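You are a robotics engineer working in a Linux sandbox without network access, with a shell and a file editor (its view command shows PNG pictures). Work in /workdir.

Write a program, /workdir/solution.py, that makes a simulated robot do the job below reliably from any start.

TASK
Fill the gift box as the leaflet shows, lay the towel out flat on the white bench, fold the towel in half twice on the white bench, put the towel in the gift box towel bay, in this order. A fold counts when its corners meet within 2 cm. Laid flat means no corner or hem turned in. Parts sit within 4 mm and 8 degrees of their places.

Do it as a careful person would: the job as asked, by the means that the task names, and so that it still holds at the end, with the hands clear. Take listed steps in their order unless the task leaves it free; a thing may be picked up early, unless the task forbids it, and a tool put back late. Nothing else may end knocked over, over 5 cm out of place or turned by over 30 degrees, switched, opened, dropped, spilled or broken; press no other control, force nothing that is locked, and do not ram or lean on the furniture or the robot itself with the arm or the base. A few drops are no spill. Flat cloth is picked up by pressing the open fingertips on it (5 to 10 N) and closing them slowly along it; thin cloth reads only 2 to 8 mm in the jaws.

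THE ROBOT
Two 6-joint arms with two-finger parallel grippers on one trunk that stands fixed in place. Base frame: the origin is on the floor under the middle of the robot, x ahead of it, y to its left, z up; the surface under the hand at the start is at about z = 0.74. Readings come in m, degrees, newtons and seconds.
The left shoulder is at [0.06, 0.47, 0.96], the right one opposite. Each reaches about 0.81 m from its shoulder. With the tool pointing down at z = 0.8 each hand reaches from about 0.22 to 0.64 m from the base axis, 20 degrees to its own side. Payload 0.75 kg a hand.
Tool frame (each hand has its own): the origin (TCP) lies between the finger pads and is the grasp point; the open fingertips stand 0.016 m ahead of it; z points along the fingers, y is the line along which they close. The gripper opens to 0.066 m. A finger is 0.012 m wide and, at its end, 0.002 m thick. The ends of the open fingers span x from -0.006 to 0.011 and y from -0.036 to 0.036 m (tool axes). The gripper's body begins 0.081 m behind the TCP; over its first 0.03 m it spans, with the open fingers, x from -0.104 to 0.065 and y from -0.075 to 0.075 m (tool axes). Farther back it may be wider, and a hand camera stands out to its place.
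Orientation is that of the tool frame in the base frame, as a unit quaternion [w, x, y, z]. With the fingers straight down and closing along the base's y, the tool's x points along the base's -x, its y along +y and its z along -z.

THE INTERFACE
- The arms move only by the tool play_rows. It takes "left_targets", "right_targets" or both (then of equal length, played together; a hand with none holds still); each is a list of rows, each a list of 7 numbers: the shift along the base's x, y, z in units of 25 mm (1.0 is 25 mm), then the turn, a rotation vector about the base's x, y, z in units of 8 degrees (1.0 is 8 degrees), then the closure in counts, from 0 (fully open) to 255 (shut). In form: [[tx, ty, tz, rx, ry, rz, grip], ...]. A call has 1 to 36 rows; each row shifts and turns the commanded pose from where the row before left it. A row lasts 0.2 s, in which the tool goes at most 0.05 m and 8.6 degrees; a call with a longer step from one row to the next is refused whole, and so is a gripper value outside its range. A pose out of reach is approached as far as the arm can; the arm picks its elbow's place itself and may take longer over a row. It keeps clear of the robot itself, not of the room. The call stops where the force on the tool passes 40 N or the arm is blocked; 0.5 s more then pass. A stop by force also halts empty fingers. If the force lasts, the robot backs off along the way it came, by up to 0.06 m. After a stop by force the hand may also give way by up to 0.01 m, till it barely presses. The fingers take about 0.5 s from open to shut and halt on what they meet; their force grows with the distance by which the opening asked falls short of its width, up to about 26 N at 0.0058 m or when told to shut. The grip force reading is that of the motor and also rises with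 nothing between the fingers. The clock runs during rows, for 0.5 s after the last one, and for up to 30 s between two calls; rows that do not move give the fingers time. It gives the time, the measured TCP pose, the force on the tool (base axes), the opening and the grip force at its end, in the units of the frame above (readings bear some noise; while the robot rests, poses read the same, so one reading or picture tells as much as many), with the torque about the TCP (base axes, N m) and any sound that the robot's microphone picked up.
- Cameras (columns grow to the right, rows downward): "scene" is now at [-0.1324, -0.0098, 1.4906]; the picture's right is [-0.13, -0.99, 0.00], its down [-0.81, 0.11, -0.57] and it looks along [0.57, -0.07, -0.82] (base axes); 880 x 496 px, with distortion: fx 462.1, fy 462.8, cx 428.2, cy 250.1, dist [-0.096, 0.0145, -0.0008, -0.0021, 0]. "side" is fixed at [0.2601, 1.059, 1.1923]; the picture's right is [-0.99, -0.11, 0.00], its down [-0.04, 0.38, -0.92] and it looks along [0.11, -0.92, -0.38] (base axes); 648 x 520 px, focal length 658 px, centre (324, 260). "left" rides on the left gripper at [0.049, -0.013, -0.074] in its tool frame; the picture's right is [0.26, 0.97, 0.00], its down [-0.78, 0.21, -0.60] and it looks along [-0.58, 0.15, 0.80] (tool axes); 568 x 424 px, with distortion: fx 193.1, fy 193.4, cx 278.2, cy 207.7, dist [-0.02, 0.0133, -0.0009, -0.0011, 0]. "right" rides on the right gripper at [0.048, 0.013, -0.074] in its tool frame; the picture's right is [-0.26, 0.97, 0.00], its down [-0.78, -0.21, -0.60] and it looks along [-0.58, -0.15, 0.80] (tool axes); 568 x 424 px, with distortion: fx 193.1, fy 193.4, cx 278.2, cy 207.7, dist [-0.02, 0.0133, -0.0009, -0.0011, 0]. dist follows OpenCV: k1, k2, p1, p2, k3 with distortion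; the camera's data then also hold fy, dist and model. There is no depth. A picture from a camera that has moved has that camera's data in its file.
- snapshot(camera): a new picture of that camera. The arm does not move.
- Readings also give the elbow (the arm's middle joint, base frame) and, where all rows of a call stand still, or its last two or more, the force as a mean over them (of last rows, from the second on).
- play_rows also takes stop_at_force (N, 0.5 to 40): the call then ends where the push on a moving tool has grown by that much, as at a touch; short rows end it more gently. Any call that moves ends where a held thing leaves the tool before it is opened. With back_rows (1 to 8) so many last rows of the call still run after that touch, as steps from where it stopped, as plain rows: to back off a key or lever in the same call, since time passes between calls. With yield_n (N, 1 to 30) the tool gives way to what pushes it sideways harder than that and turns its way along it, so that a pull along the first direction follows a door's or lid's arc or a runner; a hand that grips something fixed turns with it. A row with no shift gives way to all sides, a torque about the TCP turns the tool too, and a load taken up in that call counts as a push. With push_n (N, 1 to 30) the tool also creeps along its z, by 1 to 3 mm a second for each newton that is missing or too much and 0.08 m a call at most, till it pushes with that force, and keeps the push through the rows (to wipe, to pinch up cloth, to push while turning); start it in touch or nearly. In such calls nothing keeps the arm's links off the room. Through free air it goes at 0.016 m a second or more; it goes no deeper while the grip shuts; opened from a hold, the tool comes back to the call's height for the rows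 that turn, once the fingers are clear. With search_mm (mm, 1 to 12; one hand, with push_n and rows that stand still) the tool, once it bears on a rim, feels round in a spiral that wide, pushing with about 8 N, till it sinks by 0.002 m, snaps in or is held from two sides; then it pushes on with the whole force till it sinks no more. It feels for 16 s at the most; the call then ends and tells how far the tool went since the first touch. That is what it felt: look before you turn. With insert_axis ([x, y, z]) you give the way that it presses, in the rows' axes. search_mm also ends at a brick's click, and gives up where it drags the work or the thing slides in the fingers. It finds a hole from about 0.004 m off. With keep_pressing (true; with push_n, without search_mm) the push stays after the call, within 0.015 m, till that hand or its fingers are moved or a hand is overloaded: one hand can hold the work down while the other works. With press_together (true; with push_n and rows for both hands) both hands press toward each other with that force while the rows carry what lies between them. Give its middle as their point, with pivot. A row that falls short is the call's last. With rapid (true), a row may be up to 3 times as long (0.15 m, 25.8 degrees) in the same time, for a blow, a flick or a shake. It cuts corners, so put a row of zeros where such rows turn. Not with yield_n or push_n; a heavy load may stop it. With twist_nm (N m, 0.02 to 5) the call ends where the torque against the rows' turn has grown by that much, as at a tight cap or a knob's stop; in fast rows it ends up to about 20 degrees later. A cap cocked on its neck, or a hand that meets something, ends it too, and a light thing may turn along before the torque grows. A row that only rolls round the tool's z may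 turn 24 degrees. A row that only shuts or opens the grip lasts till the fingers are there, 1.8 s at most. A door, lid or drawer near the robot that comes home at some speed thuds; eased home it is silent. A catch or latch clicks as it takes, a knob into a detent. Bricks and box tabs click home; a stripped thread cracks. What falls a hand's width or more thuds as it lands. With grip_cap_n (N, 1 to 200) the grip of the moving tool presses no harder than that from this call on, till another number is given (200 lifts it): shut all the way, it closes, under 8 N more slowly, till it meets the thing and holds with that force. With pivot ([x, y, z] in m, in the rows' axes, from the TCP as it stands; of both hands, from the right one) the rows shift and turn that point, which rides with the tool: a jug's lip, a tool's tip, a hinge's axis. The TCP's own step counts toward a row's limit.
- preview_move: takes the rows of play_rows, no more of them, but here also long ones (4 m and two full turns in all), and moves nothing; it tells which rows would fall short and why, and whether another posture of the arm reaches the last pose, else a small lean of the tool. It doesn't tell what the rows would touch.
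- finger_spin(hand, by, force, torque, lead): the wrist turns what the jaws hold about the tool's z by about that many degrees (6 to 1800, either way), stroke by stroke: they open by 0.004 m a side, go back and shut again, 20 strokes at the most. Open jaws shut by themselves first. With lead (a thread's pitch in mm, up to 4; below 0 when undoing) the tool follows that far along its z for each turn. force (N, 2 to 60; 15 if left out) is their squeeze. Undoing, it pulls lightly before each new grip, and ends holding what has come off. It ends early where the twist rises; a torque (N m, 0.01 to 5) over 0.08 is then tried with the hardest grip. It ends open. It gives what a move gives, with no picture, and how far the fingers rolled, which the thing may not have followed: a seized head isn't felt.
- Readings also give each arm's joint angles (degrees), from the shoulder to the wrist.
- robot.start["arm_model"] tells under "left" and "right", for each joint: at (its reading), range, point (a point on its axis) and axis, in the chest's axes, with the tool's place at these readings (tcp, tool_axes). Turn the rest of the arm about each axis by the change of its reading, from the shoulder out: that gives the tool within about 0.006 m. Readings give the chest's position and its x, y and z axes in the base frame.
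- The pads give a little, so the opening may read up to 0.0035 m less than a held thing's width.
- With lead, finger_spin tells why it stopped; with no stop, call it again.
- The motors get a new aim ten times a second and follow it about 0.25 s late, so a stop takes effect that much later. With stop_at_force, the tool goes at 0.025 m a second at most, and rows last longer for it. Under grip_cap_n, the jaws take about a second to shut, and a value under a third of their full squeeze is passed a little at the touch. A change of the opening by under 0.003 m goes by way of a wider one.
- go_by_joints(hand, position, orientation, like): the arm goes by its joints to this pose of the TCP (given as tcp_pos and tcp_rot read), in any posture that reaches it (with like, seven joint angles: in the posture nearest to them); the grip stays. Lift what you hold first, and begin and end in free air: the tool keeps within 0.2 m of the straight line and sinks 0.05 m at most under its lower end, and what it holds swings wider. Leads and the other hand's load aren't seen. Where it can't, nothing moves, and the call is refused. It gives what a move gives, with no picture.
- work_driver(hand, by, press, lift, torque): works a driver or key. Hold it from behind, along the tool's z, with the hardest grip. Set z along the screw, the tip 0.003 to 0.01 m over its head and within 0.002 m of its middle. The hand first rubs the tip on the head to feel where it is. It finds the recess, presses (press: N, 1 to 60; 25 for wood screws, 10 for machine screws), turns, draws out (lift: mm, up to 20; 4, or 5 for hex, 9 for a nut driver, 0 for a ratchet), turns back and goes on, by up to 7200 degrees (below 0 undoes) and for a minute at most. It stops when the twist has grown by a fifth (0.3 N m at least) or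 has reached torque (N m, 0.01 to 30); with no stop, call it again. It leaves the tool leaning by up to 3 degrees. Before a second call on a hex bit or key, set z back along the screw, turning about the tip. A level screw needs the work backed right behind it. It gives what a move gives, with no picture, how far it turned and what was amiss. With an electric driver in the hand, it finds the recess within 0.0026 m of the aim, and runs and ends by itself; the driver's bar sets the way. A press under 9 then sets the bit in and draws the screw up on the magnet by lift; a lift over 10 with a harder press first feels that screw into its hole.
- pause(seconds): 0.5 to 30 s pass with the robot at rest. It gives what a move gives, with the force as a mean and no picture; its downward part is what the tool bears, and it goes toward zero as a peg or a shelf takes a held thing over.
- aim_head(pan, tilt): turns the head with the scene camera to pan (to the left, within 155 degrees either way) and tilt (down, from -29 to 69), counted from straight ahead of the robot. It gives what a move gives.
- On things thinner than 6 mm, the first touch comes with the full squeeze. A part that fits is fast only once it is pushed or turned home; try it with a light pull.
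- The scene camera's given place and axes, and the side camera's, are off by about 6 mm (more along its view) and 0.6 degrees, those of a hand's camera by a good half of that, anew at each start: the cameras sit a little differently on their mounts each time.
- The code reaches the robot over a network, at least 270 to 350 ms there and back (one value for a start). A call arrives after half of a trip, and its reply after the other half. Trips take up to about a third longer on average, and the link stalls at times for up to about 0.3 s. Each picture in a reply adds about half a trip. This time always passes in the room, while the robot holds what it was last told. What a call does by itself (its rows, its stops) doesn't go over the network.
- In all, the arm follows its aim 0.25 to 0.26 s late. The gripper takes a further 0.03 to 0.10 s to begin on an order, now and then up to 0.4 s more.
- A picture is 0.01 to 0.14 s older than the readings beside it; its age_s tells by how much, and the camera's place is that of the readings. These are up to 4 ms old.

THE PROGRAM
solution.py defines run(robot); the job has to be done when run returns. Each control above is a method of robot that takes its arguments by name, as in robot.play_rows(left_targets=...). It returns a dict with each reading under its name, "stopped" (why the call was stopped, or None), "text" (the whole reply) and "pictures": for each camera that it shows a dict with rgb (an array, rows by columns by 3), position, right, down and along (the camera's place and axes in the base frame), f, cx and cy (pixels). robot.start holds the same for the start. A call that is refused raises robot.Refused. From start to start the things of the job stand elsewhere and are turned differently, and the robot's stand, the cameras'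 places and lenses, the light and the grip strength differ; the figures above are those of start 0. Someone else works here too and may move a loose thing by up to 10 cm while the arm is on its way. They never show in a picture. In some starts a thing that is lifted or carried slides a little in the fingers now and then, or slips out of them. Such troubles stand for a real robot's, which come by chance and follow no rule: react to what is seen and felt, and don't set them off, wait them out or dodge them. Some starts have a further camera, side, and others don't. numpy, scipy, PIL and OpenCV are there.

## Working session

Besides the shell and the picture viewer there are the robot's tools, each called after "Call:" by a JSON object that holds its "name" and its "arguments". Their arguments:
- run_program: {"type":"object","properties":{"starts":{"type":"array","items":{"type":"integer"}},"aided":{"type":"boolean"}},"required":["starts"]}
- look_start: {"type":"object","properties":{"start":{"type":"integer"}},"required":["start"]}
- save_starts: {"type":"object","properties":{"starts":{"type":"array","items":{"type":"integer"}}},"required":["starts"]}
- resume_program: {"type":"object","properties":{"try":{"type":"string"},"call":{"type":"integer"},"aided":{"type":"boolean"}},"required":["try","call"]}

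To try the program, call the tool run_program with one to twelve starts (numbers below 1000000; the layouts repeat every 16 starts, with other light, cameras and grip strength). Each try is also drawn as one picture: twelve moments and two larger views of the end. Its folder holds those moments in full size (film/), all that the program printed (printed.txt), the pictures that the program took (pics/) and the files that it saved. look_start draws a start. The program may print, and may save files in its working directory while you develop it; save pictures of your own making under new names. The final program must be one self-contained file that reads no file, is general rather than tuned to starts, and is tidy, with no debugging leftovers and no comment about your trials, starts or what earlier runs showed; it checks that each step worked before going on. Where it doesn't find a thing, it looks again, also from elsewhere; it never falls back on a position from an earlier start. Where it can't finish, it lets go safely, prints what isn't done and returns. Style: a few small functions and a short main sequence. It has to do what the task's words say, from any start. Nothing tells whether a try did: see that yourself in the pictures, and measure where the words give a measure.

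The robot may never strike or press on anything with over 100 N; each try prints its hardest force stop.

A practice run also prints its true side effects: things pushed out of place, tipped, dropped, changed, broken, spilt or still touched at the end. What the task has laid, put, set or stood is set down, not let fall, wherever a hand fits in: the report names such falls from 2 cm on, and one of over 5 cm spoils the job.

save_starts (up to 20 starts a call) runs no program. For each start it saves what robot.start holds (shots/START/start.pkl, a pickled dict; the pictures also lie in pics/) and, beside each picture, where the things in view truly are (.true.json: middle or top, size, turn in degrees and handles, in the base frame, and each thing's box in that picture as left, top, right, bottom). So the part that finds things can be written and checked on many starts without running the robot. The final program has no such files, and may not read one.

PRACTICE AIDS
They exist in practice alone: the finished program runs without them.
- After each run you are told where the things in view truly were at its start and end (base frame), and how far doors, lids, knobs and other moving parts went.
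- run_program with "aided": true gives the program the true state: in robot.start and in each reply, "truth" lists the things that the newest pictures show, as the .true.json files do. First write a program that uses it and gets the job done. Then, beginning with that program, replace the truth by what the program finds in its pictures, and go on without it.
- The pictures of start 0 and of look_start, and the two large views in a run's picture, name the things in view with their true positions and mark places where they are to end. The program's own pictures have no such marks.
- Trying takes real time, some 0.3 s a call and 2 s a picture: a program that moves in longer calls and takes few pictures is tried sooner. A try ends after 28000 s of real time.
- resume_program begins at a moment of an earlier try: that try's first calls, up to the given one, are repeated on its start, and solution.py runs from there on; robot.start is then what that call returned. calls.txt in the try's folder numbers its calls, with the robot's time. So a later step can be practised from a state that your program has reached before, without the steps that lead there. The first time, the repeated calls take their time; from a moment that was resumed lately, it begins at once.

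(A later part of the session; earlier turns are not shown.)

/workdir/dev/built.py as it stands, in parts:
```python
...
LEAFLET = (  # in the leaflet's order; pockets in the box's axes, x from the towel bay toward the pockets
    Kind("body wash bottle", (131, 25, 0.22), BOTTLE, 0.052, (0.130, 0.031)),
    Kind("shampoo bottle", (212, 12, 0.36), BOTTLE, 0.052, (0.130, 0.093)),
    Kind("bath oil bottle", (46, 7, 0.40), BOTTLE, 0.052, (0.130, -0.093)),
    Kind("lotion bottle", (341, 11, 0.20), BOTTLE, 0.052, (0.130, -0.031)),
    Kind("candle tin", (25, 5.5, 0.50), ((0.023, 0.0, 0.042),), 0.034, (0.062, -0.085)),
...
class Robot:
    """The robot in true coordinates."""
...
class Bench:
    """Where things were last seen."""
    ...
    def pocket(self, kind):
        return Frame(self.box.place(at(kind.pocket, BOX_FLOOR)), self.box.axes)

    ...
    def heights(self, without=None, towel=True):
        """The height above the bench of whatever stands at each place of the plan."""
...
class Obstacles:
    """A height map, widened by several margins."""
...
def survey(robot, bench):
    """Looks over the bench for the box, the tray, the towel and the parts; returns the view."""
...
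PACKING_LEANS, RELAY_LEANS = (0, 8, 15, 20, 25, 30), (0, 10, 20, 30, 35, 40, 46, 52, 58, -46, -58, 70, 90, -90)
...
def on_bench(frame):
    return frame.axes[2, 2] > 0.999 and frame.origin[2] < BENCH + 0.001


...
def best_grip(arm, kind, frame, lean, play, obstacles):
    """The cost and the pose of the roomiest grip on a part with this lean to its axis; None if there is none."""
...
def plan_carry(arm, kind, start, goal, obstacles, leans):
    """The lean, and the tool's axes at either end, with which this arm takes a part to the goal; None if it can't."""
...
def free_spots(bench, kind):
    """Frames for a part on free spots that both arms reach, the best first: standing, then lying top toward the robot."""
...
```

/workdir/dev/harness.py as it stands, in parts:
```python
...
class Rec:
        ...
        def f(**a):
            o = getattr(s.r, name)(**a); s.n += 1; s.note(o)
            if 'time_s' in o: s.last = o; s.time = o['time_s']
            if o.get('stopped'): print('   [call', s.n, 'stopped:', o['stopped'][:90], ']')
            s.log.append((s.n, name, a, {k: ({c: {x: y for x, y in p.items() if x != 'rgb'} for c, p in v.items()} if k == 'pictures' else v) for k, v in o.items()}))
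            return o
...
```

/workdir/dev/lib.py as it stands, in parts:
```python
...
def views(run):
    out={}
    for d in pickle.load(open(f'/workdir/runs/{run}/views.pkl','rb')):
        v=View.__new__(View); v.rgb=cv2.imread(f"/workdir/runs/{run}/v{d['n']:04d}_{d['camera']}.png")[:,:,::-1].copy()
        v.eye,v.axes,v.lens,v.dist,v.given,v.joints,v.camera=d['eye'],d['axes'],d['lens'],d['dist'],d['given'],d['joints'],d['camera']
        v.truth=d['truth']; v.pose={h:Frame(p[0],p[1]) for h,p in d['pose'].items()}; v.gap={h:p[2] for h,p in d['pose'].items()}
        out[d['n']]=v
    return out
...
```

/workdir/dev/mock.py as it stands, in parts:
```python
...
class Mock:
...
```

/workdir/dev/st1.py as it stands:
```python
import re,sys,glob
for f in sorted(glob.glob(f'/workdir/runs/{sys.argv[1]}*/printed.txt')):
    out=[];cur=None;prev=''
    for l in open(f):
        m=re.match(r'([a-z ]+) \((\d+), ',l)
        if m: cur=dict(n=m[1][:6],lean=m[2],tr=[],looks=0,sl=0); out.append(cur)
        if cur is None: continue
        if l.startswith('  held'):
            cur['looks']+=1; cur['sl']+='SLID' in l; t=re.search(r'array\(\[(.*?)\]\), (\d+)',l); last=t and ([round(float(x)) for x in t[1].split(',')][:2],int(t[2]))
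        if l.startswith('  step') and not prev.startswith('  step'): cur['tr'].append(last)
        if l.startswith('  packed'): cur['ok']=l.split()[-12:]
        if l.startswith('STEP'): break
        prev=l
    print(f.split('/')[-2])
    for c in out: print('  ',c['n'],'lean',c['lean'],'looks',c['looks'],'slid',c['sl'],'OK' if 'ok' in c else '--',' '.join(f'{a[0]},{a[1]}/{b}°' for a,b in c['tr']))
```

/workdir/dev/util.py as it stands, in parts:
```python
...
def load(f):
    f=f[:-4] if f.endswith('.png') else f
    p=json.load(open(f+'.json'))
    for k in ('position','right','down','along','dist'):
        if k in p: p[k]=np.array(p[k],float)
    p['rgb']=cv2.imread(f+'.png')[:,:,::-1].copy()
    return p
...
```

```bash
cd /workdir; for s in 13 14; do echo "== $s"; grep -v "^   \[[0-9]\|  step\|    came\|located" runs/043_start$s/printed.txt | cut -c1-190 | head -60; done
```

```text
== 13
relay body wash bottle left 10 [ 0.3   -0.065  0.74 ]
  traced 50 ('truth', array([-213.3, -561.8,   -5. ]), 0)
  held [0. 0.] 0.9 0.9  ('truth', array([ -50.4, -392.6,   56. ]), 0)
  stood [ 0.3   -0.067  0.74 ] ('truth', array([ -50.4, -389.5,   -5. ]), 1)
body wash bottle (0, 
  traced 56 ('truth', array([ -50.7, -390.4,   -4. ]), 0)
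DROPPED body wash bottle bench [ 0.3   -0.115  0.74 ]
pack part: dropped
 59
While freeing the hands: the body wash bottle is not in the fingers
  silhouette 4.8
  sought [ 0.302 -0.103] (array([ 0.325, -0.102,  0.756]), array([ 0.905,  0.424, -0.043])) {'name': 'body wash bottle', 'centre': [0.323, -0.109, 0.755], 'size': [0.03, 0.03, 0.082], 'yaw':
relay body wash bottle right 90 [ 0.341 -0.065  0.755]
  traced 41 ('truth', array([ -62. , -346.3,  -31. ]), 90)
  held [0.    0.001] 0.68 0.68  ('truth', array([ -49.4, -389.8,  -14. ]), 88)
  stood [ 0.34  -0.062  0.755] ('truth', array([ -53.9, -393.5,  -31. ]), 89)
relay body wash bottle right -46 [ 0.3   -0.065  0.74 ]
  traced 33 ('truth', array([ -53.9, -393.5,  -31. ]), 90)
  held [1.5 0. ] 0.68 0.68  ('truth', array([ -50.4, -392.6,   12. ]), 4)
  stood [ 0.3   -0.064  0.74 ] ('truth', array([ -51.7, -393.2,   -4. ]), 4)
body wash bottle (0, 
  traced 44 ('truth', array([ -50.5, -398.9,   -5. ]), 1)
  held [3.    0.003] 0.52 0.48  ('truth', array([-0.3,  1.6, 54. ]), 2)
  box [0.225 0.903 0.002] [ 0.031 -0.06   0.044] 0.96 176
  off [ 3.711 -0.165 50.259]
  held [ 3.    -0.025] 0.57 0.49  ('truth', array([-3.8,  0.6, 28. ]), 2)
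  box [-0.34   0.117  0.076] [-0.05  -0.1    0.019] 0.93 165
  off [-1.458  0.62  25.193]
  held [ 3.    -0.001] 0.59 0.54  ('truth', array([-1.9, -0. , 28. ]), 2)
  box [0.216 0.064 0.008] [ 0.013 -0.062 -0.022] 0.91 150
  off [ 1.265 -0.54  24.649]
  held [ 0.    -0.004] 0.54 0.52  ('truth', array([-0.7,  0.6, 35. ]), 3)
  box [-0.035 -0.205 -0.182] [-0.026  0.021  0.011] 0.91 159
  off [ 2.354  0.44  30.956]
  held [ 1.5   -0.004] 0.61 0.57  ('truth', array([-3.2, -0.6, 25. ]), 2)
  box [0.022 0.036 0.041] [ 0.022  0.024 -0.021] 0.91 147
  off [-0.219 -0.592 22.411]
  held [4.5   0.002] 0.57 0.53  ('truth', array([-4.8,  1. , 34. ]), 2)
  box [ 0.252  0.134 -0.005] [-0.023  0.05   0.057] 0.93 167
  off [ 1.273 -0.722 30.19 ]
  held [4.5   0.002] 0.55 0.48  ('truth', array([-5.7,  1.3, 25. ]), 2)
  box [-0.127  0.122  0.206] [-0.011 -0.079 -0.022] 0.95 163
  off [-0.469  0.333 21.815]
  held [ 9.   -0.02] 0.55 0.52  ('truth', array([-8.6,  2.3, 35. ]), 2)
  box [ 0.25  -0.081 -0.265] [0.048 0.076 0.008] 0.91 173
  off [-7.09   2.486 31.028]
  held [ 1.5   -0.004] 0.67 0.63  ('truth', array([-1.9, -0. , 25. ]), 1)
  box [-0.131 -0.317  0.306] [-0.02  -0.125 -0.042] 0.92 150
  off [-0.602  0.263 21.869]
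  held [ 1.5   -0.002] 0.56 0.56  ('truth', array([-1.9, -0. , 34. ]), 2)
  box [ 0.066  0.131 -0.152] [-0.06   0.056  0.014] 0.91 161
  off [ 1.935  2.092 30.038]
  held [ 1.5   -0.002] 0.66 0.65  ('truth', array([-3.5, -1.6, 25. ]), 1)
  box [ 0.11  -0.037  0.113] [ 0.063 -0.007  0.024] 0.92 150
  off [ 0.784 -0.148 22.01 ]
  held [3. 0.] 0.62 0.62  ('truth', array([-2.9, -2.8, 33. ]), 1)
  box [ 0.037  0.171 -0.265] [-0.049  0.029  0.004] 0.93 159
  off [-0.408 -4.421 29.29 ]
  held [1.5 0. ] 0.57 0.57  ('truth', array([-1.3,  1.9, 23. ]), 1)
  box [-0.238 -0.102  0.137] [ 0.003 -0.053 -0.029] 0.93 160
== 14
relay body wash bottle left 0 [0.36  0.025 0.74 ]
  traced 34 ('truth', array([-290.9,  399.4,   -5. ]), 0)
  held [ 1.5   -0.001] 0.91 0.91  ('truth', array([-395.1,  212. ,   12. ]), 1)
  stood [0.359 0.023 0.74 ] ('truth', array([-391.9,  212. ,   -5. ]), 0)
body wash bottle (15, 
  traced 53 ('truth', array([-391.3,  213.2,   -4. ]), 0)
DROPPED body wash bottle bench [ 0.36  -0.025  0.74 ]
pack part: dropped
 61
While freeing the hands: the body wash bottle is not in the fingers
  silhouette 3.8
  sought [ 0.408 -0.042] (array([ 0.417, -0.019,  0.756]), array([ 0.365, -0.93 ,  0.034])) {'name': 'body wash bottle', 'centre': [0.415, -0.018, 0.755], 'size': [0.03, 0.03, 0.082], 'yaw':
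pack part: neither hand has a way to take the body wash bottle
 67
  silhouette 3.8
  sought [ 0.408 -0.042] (array([ 0.416, -0.019,  0.757]), array([ 0.349, -0.935,  0.062])) {'name': 'body wash bottle', 'centre': [0.415, -0.018, 0.755], 'size': [0.03, 0.03, 0.082], 'yaw':
pack part: neither hand has a way to take the body wash bottle
 73
  silhouette 3.6
  sought [ 0.408 -0.042] (array([ 0.417, -0.018,  0.756]), array([ 0.368, -0.929,  0.036])) {'name': 'body wash bottle', 'centre': [0.415, -0.018, 0.755], 'size': [0.03, 0.03, 0.082], 'yaw':
pack part: neither hand has a way to take the body wash bottle
 79
  silhouette 4.4
  sought [ 0.408 -0.042] (array([ 0.416, -0.019,  0.756]), array([ 0.357, -0.933,  0.048])) {'name': 'body wash bottle', 'centre': [0.415, -0.018, 0.755], 'size': [0.03, 0.03, 0.082], 'yaw':
pack part: neither hand has a way to take the body wash bottle
 85
GAVE UP gave up on the step 'pack part'
== checkpoint p0 call 87 t=197.3 real=219
pack part: neither hand has a way to take the shampoo bottle
 87
  silhouette 3.0
  sought [0.47  0.255] (array([0.466, 0.249, 0.781]), array([-0.005, -0.   ,  1.   ])) {'name': 'shampoo bottle', 'centre': [0.46, 0.252, 0.781], 'size': [0.03, 0.03, 0.082], 'yaw': 139.0, '
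pack part: neither hand has a way to take the shampoo bottle
 92
  silhouette 2.7
  sought [0.47  0.255] (array([0.466, 0.249, 0.781]), array([-0.007,  0.002,  1.   ])) {'name': 'shampoo bottle', 'centre': [0.46, 0.252, 0.781], 'size': [0.03, 0.03, 0.082], 'yaw': 139.0, '
pack part: neither hand has a way to take the shampoo bottle
 98
  silhouette 2.6
  sought [0.47  0.255] (array([0.466, 0.249, 0.781]), array([-0.009, -0.002,  1.   ])) {'name': 'shampoo bottle', 'centre': [0.46, 0.252, 0.781], 'size': [0.03, 0.03, 0.082], 'yaw': 139.0, '
pack part: neither hand has a way to take the shampoo bottle
 104
  silhouette 3.1
  sought [0.47  0.255] (array([0.466, 0.249, 0.78 ]), array([-0.007, -0.001,  1.   ])) {'name': 'shampoo bottle', 'centre': [0.46, 0.252, 0.781], 'size': [0.03, 0.03, 0.082], 'yaw': 139.0, '
pack part: neither hand has a way to take the shampoo bottle
 110
GAVE UP gave up on the step 'pack part'
== checkpoint p0 call 112 t=252.1 real=281
bath salt jar (15, 
  traced 44 ('truth', array([-229.3,  158.2,   -5. ]), 0)
DROPPED bath salt jar bay [ 0.485 -0.248  0.74 ]
pack part: dropped
 126
While freeing the hands: the bath salt jar is not in the fingers
  silhouette 38.9
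  sought [ 0.505 -0.255] (array([ 0.49 , -0.248,  0.77 ]), array([-0.249,  0.053,  0.967])) {'name': 'bath salt jar', 'centre': [0.486, -0.244, 0.77], 'size': [0.042, 0.042, 0.052], 'yaw': 5
relay bath salt jar right 10 [0.367 0.027 0.74 ]
  traced 36 ('truth', array([-115.3,  -60.2,   -1. ]), 0)
  held [ 3.    -0.001] 0.7 0.67  ('truth', array([-319.4,  163.6,   12. ]), 10)
  stood [0.369 0.03  0.74 ] ('truth', array([-316.6,  164.5,   -2. ]), 10)
```

```bash
cd /workdir/dev; python3 - <<'E'
import pickle,numpy as np
for n,name,args,o in pickle.load(open('/workdir/runs/043_start15/log.pkl','rb')):
    if 94<=n<=108 and 'time_s' in o:
        print(n,name,len(args.get('right_targets',[])),o['right_tcp_pos'],o['right_joint angles'])
E
grep -n "" ../runs/043_start13/printed.txt | sed -n 38,62p | cut -c1-150; grep -n "FAR\|stopped\|pack part\|DROPPED\|checkpoint\|relay" ../runs/043_start13/printed.txt | cut -c1-150; cat m.py
```

```text
94 play_rows 11 [0.4378, -0.0275, 0.8502] [49.3, 53.3, 0.0, 44.7, 0.6, 79.5, -0.7]
96 play_rows 6 [0.4406, -0.0244, 0.7987] [49.3, 57.1, 0.0, 47.3, 0.6, 72.4, -0.7]
98 play_rows 4 [0.4402, -0.0241, 0.7976] [49.3, 57.1, 0.0, 47.4, 0.6, 72.2, -0.7]
100 play_rows 7 [0.4349, -0.1226, 0.8546] [42.7, 35.2, 0.0, 77.7, 0.4, 63.4, -8.7]
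101 play_rows 6 [0.4282, -0.2212, 0.8871] [33.9, 20.5, 0.0, 96.0, 0.3, 59.2, -18.7]
102 play_rows 8 [0.4178, -0.3506, 0.8859] [18.1, 9.5, 0.0, 113.0, 0.8, 53.0, -36.7]
103 play_rows 7 [0.505, -0.3141, 0.8518] [19.0, 28.1, 0.0, 91.0, 0.7, 56.5, -36.1]
104 play_rows 7 [0.6032, -0.2718, 0.8222] [19.8, 52.2, 0.0, 52.3, 0.7, 71.5, -36.4]
105 play_rows 6 [0.5398, -0.1934, 0.8553] [29.9, 43.7, 0.0, 62.0, 0.2, 70.2, -27.3]
106 play_rows 6 [0.4737, -0.1176, 0.8537] [40.3, 41.9, 0.0, 65.6, 0.3, 68.9, -17.8]
107 play_rows 6 [0.4091, -0.0449, 0.817] [50.5, 46.2, 0.0, 65.0, 0.3, 65.1, -8.3]
108 play_rows 5 [0.3605, 0.0167, 0.8196] [58.3, 50.6, 0.0, 56.0, 0.1, 69.1, -1.6]
38:relay body wash bottle right 90 [ 0.341 -0.065  0.755]
39:   [71 right]
40:  traced 41 ('truth', array([ -62. , -346.3,  -31. ]), 90)
41:   [76 right]
42:  held [0.    0.001] 0.68 0.68  ('truth', array([ -49.4, -389.8,  -14. ]), 88)
43:   [81 right]
44:  stood [ 0.34  -0.062  0.755] ('truth', array([ -53.9, -393.5,  -31. ]), 89)
45:relay body wash bottle right -46 [ 0.3   -0.065  0.74 ]
46:   [89 right]
47:  traced 33 ('truth', array([ -53.9, -393.5,  -31. ]), 90)
48:   [93 right]
49:  held [1.5 0. ] 0.68 0.68  ('truth', array([ -50.4, -392.6,   12. ]), 4)
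50:   [98 right]
51:  stood [ 0.3   -0.064  0.74 ] ('truth', array([ -51.7, -393.2,   -4. ]), 4)
52:body wash bottle (0, 
53:   [102 right]
54:  located body wash bottle [-0.305  5.246 -0.145] 0.65 0.56
55:   [106 right]
56:  located body wash bottle [-1.203 -0.242  1.762] 0.66 0.71
57:   [110 right]
58:  traced 44 ('truth', array([ -50.5, -398.9,   -5. ]), 1)
59:   [115 right]
60:  held [3.    0.003] 0.52 0.48  ('truth', array([-0.3,  1.6, 54. ]), 2)
61:  box [0.225 0.903 0.002] [ 0.031 -0.06   0.044] 0.96 176
62:  off [ 3.711 -0.165 50.259]
11:relay body wash bottle left 10 [ 0.3   -0.065  0.74 ]
29:DROPPED body wash bottle bench [ 0.3   -0.115  0.74 ]
30:pack part: dropped
38:relay body wash bottle right 90 [ 0.341 -0.065  0.755]
45:relay body wash bottle right -46 [ 0.3   -0.065  0.74 ]
202:pack part: the body wash bottle does not seem to sit in its pocket
209:pack part: neither hand has a way to take the body wash bottle
216:pack part: neither hand has a way to take the body wash bottle
223:pack part: neither hand has a way to take the body wash bottle
226:GAVE UP gave up on the step 'pack part'
227:== checkpoint p0 call 234 t=397.6 real=448
235:DROPPED shampoo bottle insert [ 0.399 -0.341  0.74 ]
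236:pack part: dropped
244:relay shampoo bottle right 0 [0.38 0.   0.74]
314:== checkpoint p1 call 322 t=538.6 real=607
322:DROPPED bath salt jar insert [ 0.44  -0.509  0.739]
323:pack part: dropped
331:relay bath salt jar right 0 [0.38 0.   0.74]
355:pack part: the gift box is not where it was seen
468:== checkpoint p2 call 471 t=777.7 real=898
"""m.py run cols scale n1 n2[:x0,y0,x1,y1] ... -> v/a.png"""
import sys,glob,cv2,numpy as np,os
from util import grid
run=sorted(glob.glob(f'/workdir/runs/{sys.argv[1]}*'))[-1]; cols=int(sys.argv[2]); sc=float(sys.argv[3]); ims=[]
if os.path.exists('/workdir/v/a.png'): os.remove('/workdir/v/a.png')
names=sys.argv[4:] or [os.path.basename(f)[1:5] for f in sorted(glob.glob(run+'/v0*.png'))]
for a in names:
    n,*c=a.split(':'); im=cv2.imread(glob.glob(f'{run}/v{int(n):04d}_*.png')[0])
    if c: x0,y0,x1,y1=map(int,c[0].split(',')); im=im[y0:y1,x0:x1]
    im=cv2.resize(im,None,fx=sc,fy=sc,interpolation=cv2.INTER_AREA if sc<1 else cv2.INTER_CUBIC)
    im=np.clip(255*(im/255.)**0.8,0,255).astype(np.uint8); cv2.putText(im,str(int(n)),(3,14),0,0.5,(0,255,255),1); ims.append(im)
cv2.imwrite('/workdir/v/a.png',grid(ims,cols))
```

```bash
cd /workdir/dev; python3 m.py 043_start13 3 0.9 102 106 110 115 $(ls ../runs/043_start13/v0*.png | sed 's/.*v0*\([0-9]*\)_.*/\1/' | awk '$1>=205 && $1<=216' | head -2); sed -n '180,203p;331,362p' ../runs/043_start13/printed.txt | grep -v "step\|came" | cut -c1-150
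```

```text
   [199 right]
  held [ 1.5  -0.02] 0.61 0.49 SLID ('truth', array([-6.3,  2.6, 32. ]), 0)
  box [-0.134  0.074 -0.354] [-0.013  0.066 -0.017] 0.83 161
  off [-6.05   3.253  9.029]
   [201 right]
  held [-3.  0.] 0.64 0.64  ('truth', array([ 2.8, -1.6, 45. ]), 2)
  box [-0.069 -0.01   0.054] [0.01  0.049 0.02 ] 0.82 163
  off [-0.067 -0.448 21.987]
   [214 right]
  packed body wash bottle 0.38 0.34 ('truth', array([-29.4,  -0.1,  -9. ]), 90)
pack part: the body wash bottle does not seem to sit in its pocket
 214
relay bath salt jar right 0 [0.38 0.   0.74]
   [349 right]
  traced 41 ('truth', array([ 42.7, -21.3,  18. ]), 1)
   [355 right]
  held [0.    0.001] 0.79 0.79  ('truth', array([-123.9, -506.3,   12. ]), 13)
   [360 right]
  stood [0.381 0.005 0.74 ] ('truth', array([-128.2, -510.9,   -3. ]), 8)
bath salt jar (8, 
   [364 right]
  located bath salt jar [-1.311  3.106  0.113] 0.65 0.58
   [366 right]
  located bath salt jar [-0.872 -0.266  1.57 ] 0.64 0.77
   [368 right]
  traced 61 ('truth', array([-127.7, -512.3,   -5. ]), 0)
   [374 right]
  held [1.5 0. ] 0.81 0.81  ('truth', array([ 3.3, -1.8, 48. ]), 1)
  box [-0.662  0.947 -0.051] [-0.008 -0.166  0.083] 0.83 44
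  off [ 2.677 -0.737 47.376]
   [378 right]
  held [ 1.5   -0.001] 0.71 0.71  ('truth', array([ -8.1, -14.4,  22. ]), 2)
  box [-6.621 -4.774 -0.687] [ 0.415  0.086 -1.704] 0.3 15
pack part: the gift box is not where it was seen
 378
   [384 right]
  held [ 0.    -0.001] 0.78 0.78  ('truth', array([-117.1, -524.4,   16. ]), 1)
   [389 right]
  stood [0.382 0.001 0.74 ] ('truth', array([-119.4, -522.3,   -5. ]), 1)
   [393 scene]
   [395 right]
```

View /workdir/v/a.png

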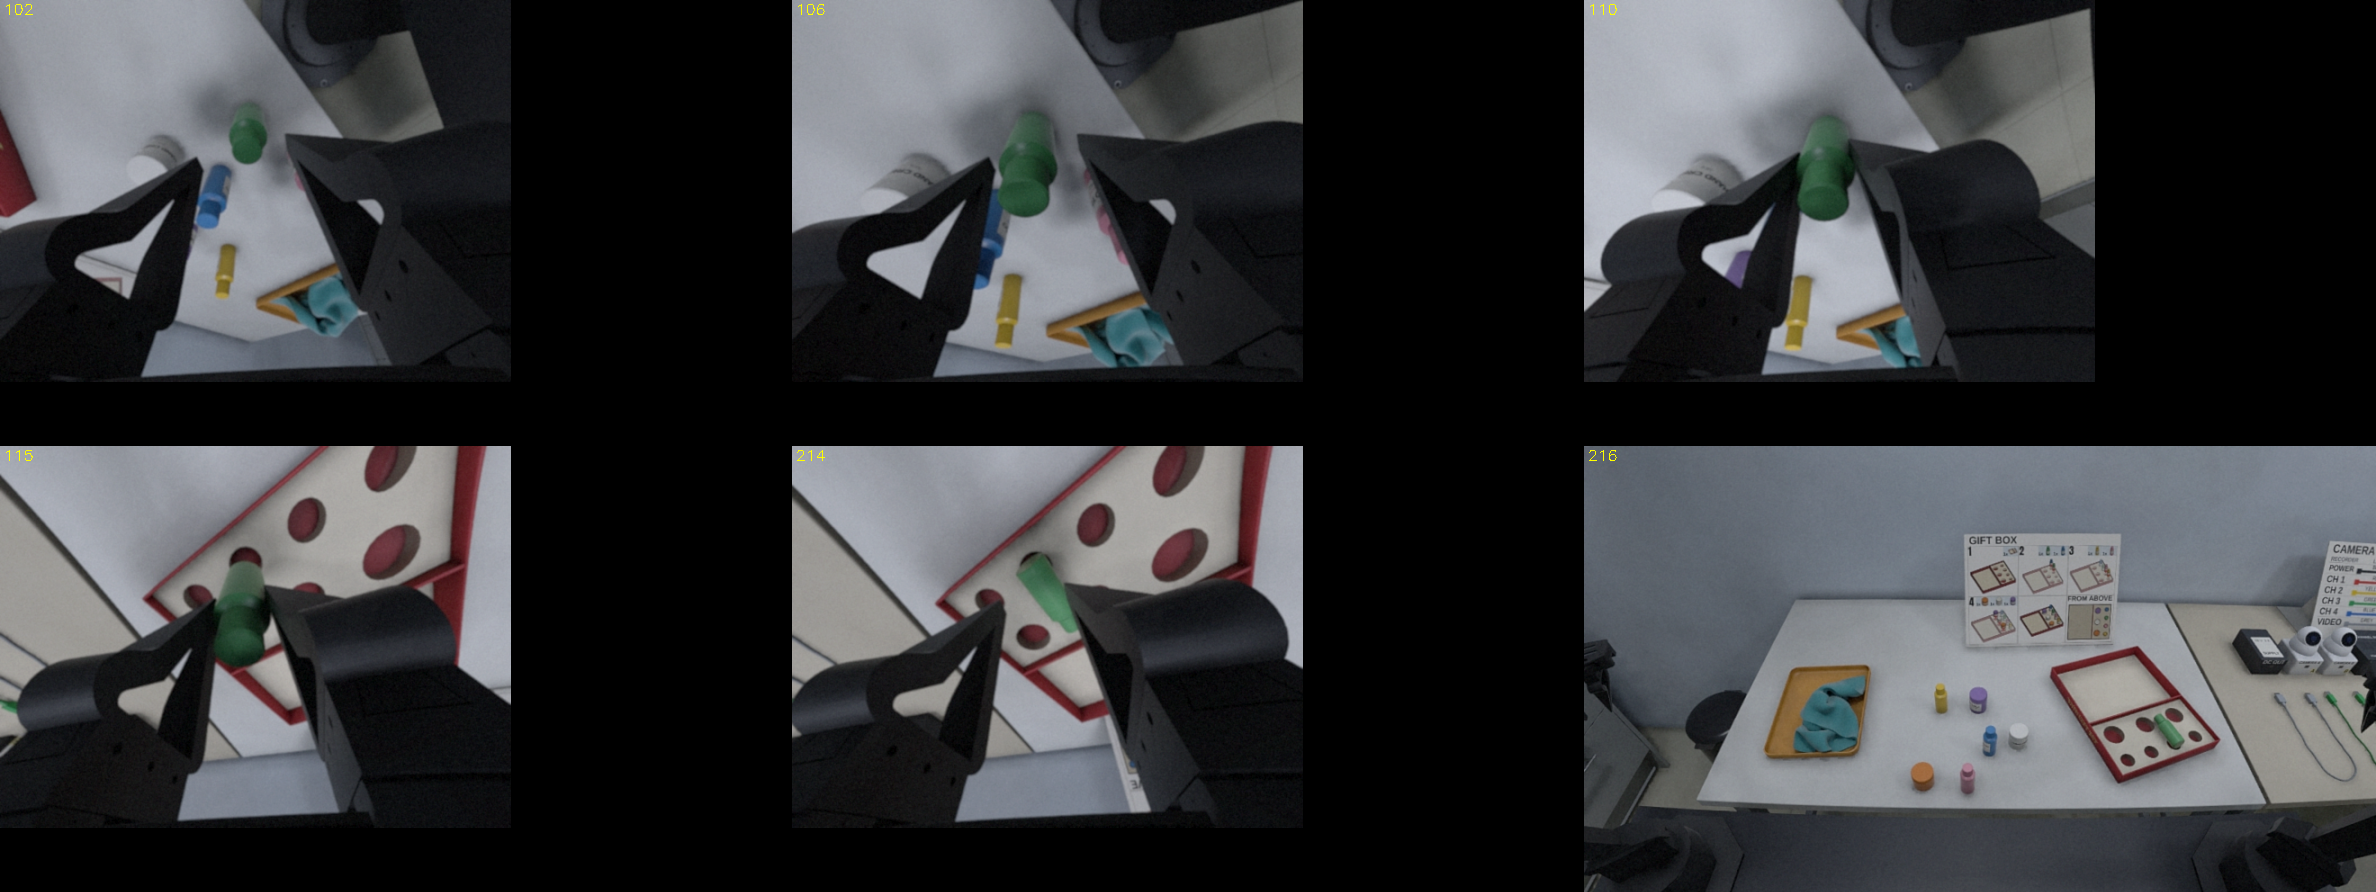

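```bash
cd /workdir/dev; python3 - <<'E'
import pickle,numpy as np
last=None
for d in pickle.load(open('/workdir/runs/043_start13/views.pkl','rb')):
    b=d['truth'].get('gift box'); s=(b['centre'],b['yaw'])
    if last is None or np.linalg.norm(np.array(s[0])-last[0])>0.002: print(d['n'],d['camera'],s,d['truth']['body wash bottle']['centre']); last=s
E
python3 st1.py 042 | tail -12; for s in 22 26; do echo "== $s"; grep -n "FAR\|stopped\|pack part\|DROPPED\|checkpoint\|relay\|stood\|GAVE\|freeing" ../runs/043_start$s/printed.txt | cut -c1-140 | head -40; done
```

```text
3 scene ([0.491, -0.385, 0.758], -161.0) [0.398, 0.143, 0.781]
290 right ([0.493, -0.39, 0.758], -160.0) [0.442, -0.529, 0.777]
293 right ([0.494, -0.395, 0.758], -159.0) [0.446, -0.536, 0.777]
297 right ([0.496, -0.4, 0.758], -158.0) [0.451, -0.541, 0.777]
301 right ([0.498, -0.405, 0.758], -157.0) [0.456, -0.546, 0.777]
304 right ([0.499, -0.41, 0.758], -156.0) [0.46, -0.552, 0.778]
306 right ([0.501, -0.414, 0.758], -155.0) [0.464, -0.557, 0.779]
378 right ([0.5, -0.433, 0.758], -157.0) [0.465, -0.559, 0.784]
415 right ([0.495, -0.449, 0.758], -159.0) [0.456, -0.577, 0.786]
419 right ([0.492, -0.458, 0.758], -160.0) [0.447, -0.585, 0.785]
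423 right ([0.487, -0.473, 0.758], -161.0) [0.44, -0.602, 0.785]
427 right ([0.483, -0.488, 0.758], -163.0) [0.433, -0.618, 0.787]
431 right ([0.479, -0.502, 0.758], -164.0) [0.426, -0.627, 0.786]
435 right ([0.476, -0.516, 0.758], -165.0) [0.421, -0.638, 0.785]
444 right ([0.472, -0.531, 0.758], -166.0) [0.413, -0.661, 0.784]
446 right ([0.468, -0.543, 0.758], -168.0) [0.409, -0.665, 0.786]
450 right ([0.463, -0.558, 0.758], -169.0) [0.394, -0.682, 0.785]
454 right ([0.459, -0.57, 0.758], -171.0) [0.374, -0.697, 0.781]
   lotion lean 30 looks 3 slid 0 OK 0,0/1°
   candle lean 8 looks 2 slid 1 OK -1,1/5°
   hand c lean 0 looks 8 slid 0 OK 1,0/1° 2,0/1° 4,-2/1° 0,0/1°
   bath s lean 20 looks 7 slid 0 OK -2,-1/2°
042_start26
   body w lean 25 looks 2 slid 0 OK 1,0/1°
   shampo lean 0 looks 2 slid 0 OK 0,1/1°
   bath o lean 15 looks 3 slid 0 OK 0,1/2°
   lotion lean 0 looks 3 slid 0 OK 0,0/1°
   candle lean 8 looks 2 slid 0 OK 2,0/1°
   hand c lean 25 looks 2 slid 0 OK 0,0/2°
   bath s lean 0 looks 2 slid 0 OK 1,-3/0°
== 22
11:relay body wash bottle left 10 [ 0.297 -0.025  0.74 ]
21:  stood [ 0.297 -0.023  0.74 ] ('truth', array([205.8,  80.8,  -3. ]), 1)
29:DROPPED body wash bottle bench [ 0.297 -0.075  0.74 ]
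30:pack part: dropped
32:While freeing the hands: the body wash bottle is not in the fingers
38:relay body wash bottle left 58 [ 0.297 -0.025  0.74 ]
41:   [call 68 stopped: stopped in row 9 (left hand): the held thing left the tool; the commanded pose is now the  ]
42:pack part: the move was stopped (stopped in row 9 (left hand): the held thing left the tool; the commanded pose is now the measured one)
44:While freeing the hands: the body wash bottle is not in the fingers
50:relay body wash bottle left 58 [ 0.297 -0.025  0.74 ]
56:  stood [ 0.299 -0.027  0.74 ] ('truth', array([204.6,  80.1,  -4. ]), 3)
85:== checkpoint p1 call 120 t=252.8 real=272
86:relay shampoo bottle left 0 [ 0.297 -0.025  0.74 ]
96:  stood [ 0.298 -0.026  0.74 ] ('truth', array([205.8,  18.8,  -5. ]), 1)
104:DROPPED shampoo bottle insert [ 0.451 -0.222  0.74 ]
105:pack part: dropped
107:While freeing the hands: the shampoo bottle is not in the fingers
113:relay shampoo bottle right 70 [ 0.297 -0.025  0.74 ]
118:  FAR [0.019] 169
119:  FAR [0.024] 170
120:  FAR [0.024] 171
122:  stood [ 0.303 -0.031  0.74 ] ('truth', array([198.4,  14.7,  17. ]), 5)
126:pack part: the shampoo bottle is not where it was seen
135:pack part: the shampoo bottle is not to be seen
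144:pack part: the shampoo bottle is not to be seen
153:pack part: the shampoo bottle is not to be seen
156:GAVE UP gave up on the step 'pack part'
157:== checkpoint p1 call 208 t=430.9 real=461
165:DROPPED bath salt jar insert [ 0.44  -0.222  0.74 ]
166:pack part: dropped
168:While freeing the hands: the bath salt jar is not in the fingers
174:relay bath salt jar right 40 [ 0.297 -0.025  0.74 ]
180:  stood [ 0.3   -0.022  0.74 ] ('truth', array([273. ,  23.9,  -4. ]), 4)
210:== checkpoint p2 call 274 t=546.4 real=594
== 26
18:DROPPED body wash bottle bench [ 0.285 -0.015  0.74 ]
19:pack part: dropped
21:While freeing the hands: the body wash bottle is not in the fingers
27:relay body wash bottle left -90 [ 0.326 -0.03   0.755]
33:  stood [ 0.324 -0.032  0.755] ('truth', array([  66.7, -386.2,  -31. ]), 91)
34:relay body wash bottle left -90 [ 0.326 -0.03   0.755]
40:  stood [ 0.326 -0.033  0.755] ('truth', array([  64.5, -384.4,  -31. ]), 90)
41:relay body wash bottle left -90 [ 0.326 -0.03   0.755]
47:  stood [ 0.326 -0.031  0.755] ('truth', array([  65.7, -386.3,  -30. ]), 90)
48:pack part: the right hand has no way to take the body wash bottle
55:relay body wash bottle left -90 [ 0.326 -0.03   0.755]
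61:  stood [ 0.327 -0.032  0.755] ('truth', array([  64.6, -385.4,  -31. ]), 90)
62:relay body wash bottle left -90 [ 0.326 -0.03   0.755]
68:  stood [ 0.326 -0.032  0.755] ('truth', array([  64.7, -386.4,  -31. ]), 90)
69:relay body wash bottle left -90 [ 0.326 -0.03   0.755]
75:  stood [ 0.325 -0.031  0.755] ('truth', array([  65.7, -386.3,  -31. ]), 90)
76:pack part: the right hand has no way to take the body wash bottle
83:relay body wash bottle left -90 [ 0.326 -0.03   0.755]
89:  stood [ 0.327 -0.031  0.755] ('truth', array([  65.7, -386.3,  -31. ]), 91)
90:relay body wash bottle left -90 [ 0.326 -0.03   0.755]
96:  stood [ 0.326 -0.031  0.755] ('truth', array([  66.8, -387.2,  -31. ]), 90)
97:relay body wash bottle left -90 [ 0.326 -0.03   0.755]
103:  stood [ 0.325 -0.031  0.755] ('truth', array([  67.7, -386.1,  -31. ]), 90)
104:pack part: the right hand has no way to take the body wash bottle
111:relay body wash bottle left -90 [ 0.326 -0.03   0.755]
117:  stood [ 0.326 -0.031  0.755] ('truth', array([  65.7, -386.3,  -31. ]), 92)
118:relay body wash bottle left -90 [ 0.326 -0.03   0.755]
124:  stood [ 0.326 -0.032  0.755] ('truth', array([  61.5, -383.7,  -31. ]), 90)
125:relay body wash bottle left -90 [ 0.326 -0.03   0.755]
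131:  stood [ 0.326 -0.032  0.755] ('truth', array([  60.5, -383.7,  -31. ]), 91)
132:pack part: the right hand has no way to take the body wash bottle
135:GAVE UP gave up on the step 'pack part'
136:== checkpoint p0 call 249 t=528.0 real=516
141:pack part: neither hand has a way to take the shampoo bottle
148:pack part: neither hand has a way to take the shampoo bottle
155:pack part: neither hand has a way to take the shampoo bottle
162:pack part: neither hand has a way to take the shampoo bottle
169:pack part: neither hand has a way to take the shampoo bottle
172:GAVE UP gave up on the step 'pack part'
173:== checkpoint p0 call 279 t=610.9 real=598
```

```bash
cd /workdir/dev; python3 - <<'E'
import pickle,numpy as np
for run,a,b in (('043_start22',168,171),):
  for n,name,args,o in pickle.load(open(f'/workdir/runs/{run}/log.pkl','rb')):
    if a<=n<=b and 'time_s' in o:
        print(n,name,o['right_tcp_pos'],o['right_tcp_rot'],o['right_joint angles'],o['right_elbow'],[l for l in o['text'].split('\n') if 'reach' in l])
E
cat > t33.py <<'E'
from mock import *
import sys
for run,nmax in (('043_start14',88),('043_start26',250)):
    V=views(run); c=Mock(); r=Robot(c); b=Bench(); n=[k for k in V if k<=nmax and V[k].camera=='scene'][-1]; r.look=lambda cam:V[n]
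    survey(r,b); k=LEAFLET[1]; print(run,{q.name[:6]:f.origin[:2].round(2).tolist() for q,f in b.parts.items()},b.box.origin,b.box.heading,b.front)
    ob=Obstacles(b.heights(k))
    for s in free_spots(b,k):
        print(s.origin, bool(on_bench(s) and plan_carry(r.right,k,s,b.pocket(k),ob,PACKING_LEANS[:4])), bool(on_bench(s) and plan_carry(r.right,k,s,b.pocket(k),ob,PACKING_LEANS)), [ (w or [None])[0] for a in r.arms.values() for w in [plan_carry(a,k,b.parts[k],s,ob,RELAY_LEANS)]])
    print([ (l,bool(best_grip(r.left,k,b.parts[k],l,0.022,ob))) for l in RELAY_LEANS])
    print([ (l,bool(best_grip(r.right,k,b.pocket(k),l,0.008,ob))) for l in PACKING_LEANS], b.pocket(k).origin)
E
python3 t33.py
```

```text
168 play_rows [0.2975, -0.0194, 0.8191] [0.559, 0.031, 0.827, -0.045] [83.6, 49.6, 0.0, 86.4, -74.2, 74.7, 131.4] [0.09, -0.2049, 1.1088] ["right hand out of reach, approached as far as the arm can: row 1 (row 1: the arm would meet the robot's body; short by 0.004 m and 1.0 degrees)"]
169 play_rows [0.2974, -0.0192, 0.8192] [0.559, 0.032, 0.827, -0.045] [83.6, 49.6, 0.0, 86.3, -74.2, 74.7, 131.4] [0.09, -0.2049, 1.1088] ["right hand out of reach, approached as far as the arm can: row 2 (row 2: the arm would meet the robot's body; short by 0.006 m and 1.0 degrees)"]
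170 play_rows [0.2975, -0.0189, 0.8191] [0.559, 0.032, 0.827, -0.045] [83.6, 49.6, 0.0, 86.3, -74.2, 74.7, 131.4] [0.09, -0.2049, 1.1088] ["right hand out of reach, approached as far as the arm can: row 2 (row 2: the arm would meet the robot's body; short by 0.005 m and 1.0 degrees)"]
171 play_rows [0.2975, -0.0188, 0.8191] [0.559, 0.032, 0.827, -0.044] [83.6, 49.7, 0.0, 86.3, -74.2, 74.7, 131.4] [0.0897, -0.204, 1.109] ["right hand out of reach, approached as far as the arm can: row 1 (row 1: the arm would meet the robot's body; short by 0.003 m and 0.0 degrees)"]
043_start14 {'bath o': [0.34, -0.06], 'bath s': [0.45, -0.01], 'candle': [0.58, 0.04], 'lotion': [0.52, 0.22], 'shampo': [0.46, 0.25], 'hand c': [0.66, 0.12]} [ 0.53  -0.289  0.74 ] -18.20731238440209 0.2875
[0.36  0.022 0.74 ] False True [0, None]
[0.367 0.057 0.74 ] False True [0, None]
[ 0.38  -0.008  0.74 ] False True [10, None]
[0.37  0.093 0.74 ] False True [0, None]
[0.405 0.088 0.74 ] False True [0, None]
[0.395 0.035 0.74 ] False True [0, None]
[0.335 0.073 0.74 ] False True [0, None]
[ 0.395 -0.042  0.74 ] False True [20, None]
[0.367 0.127 0.74 ] False True [0, None]
[0.44  0.095 0.74 ] False True [0, None]
[0.403 0.122 0.74 ] False True [0, None]
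[0.338 0.108 0.74 ] False True [0, None]
[0.401 0.022 0.755] False False [-46, None]
[0.408 0.057 0.755] False False [-46, None]
[ 0.421 -0.008  0.755] False False [None, None]
[(0, True), (10, True), (20, True), (30, True), (35, True), (40, True), (46, True), (52, True), (58, True), (-46, True), (-58, True), (70, True), (90, False), (-90, False)]
[(0, False), (8, False), (15, False), (20, False), (25, True), (30, True)] [ 0.682 -0.241  0.745]
043_start26 {'bath o': [0.38, 0.05], 'bath s': [0.5, -0.13], 'body w': [0.27, -0.03], 'candle': [0.6, 0.04], 'lotion': [0.28, -0.15], 'hand c': [0.6, -0.09]} [ 0.455 -0.399  0.74 ] 176.15679469382937 0.20750000000000002Traceback (most recent call last):
  File "/workdir/dev/t33.py", line 8, in <module>
    print(s.origin, bool(on_bench(s) and plan_carry(r.right,k,s,b.pocket(k),ob,PACKING_LEANS[:4])), bool(on_bench(s) and plan_carry(r.right,k,s,b.pocket(k),ob,PACKING_LEANS)), [ (w or [None])[0] for a in r.arms.values() for w in [plan_carry(a,k,b.parts[k],s,ob,RELAY_LEANS)]])
                                                                                                                                                                                                                                                     ~~~~~~~^^^
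KeyError: Kind(name='shampoo bottle', colour=(212, 12, 0.36), sections=((0.015, 0.0, 0.058), (0.0105, 0.066, 0.082)), held_at=0.052, pocket=(0.13, 0.093))
```

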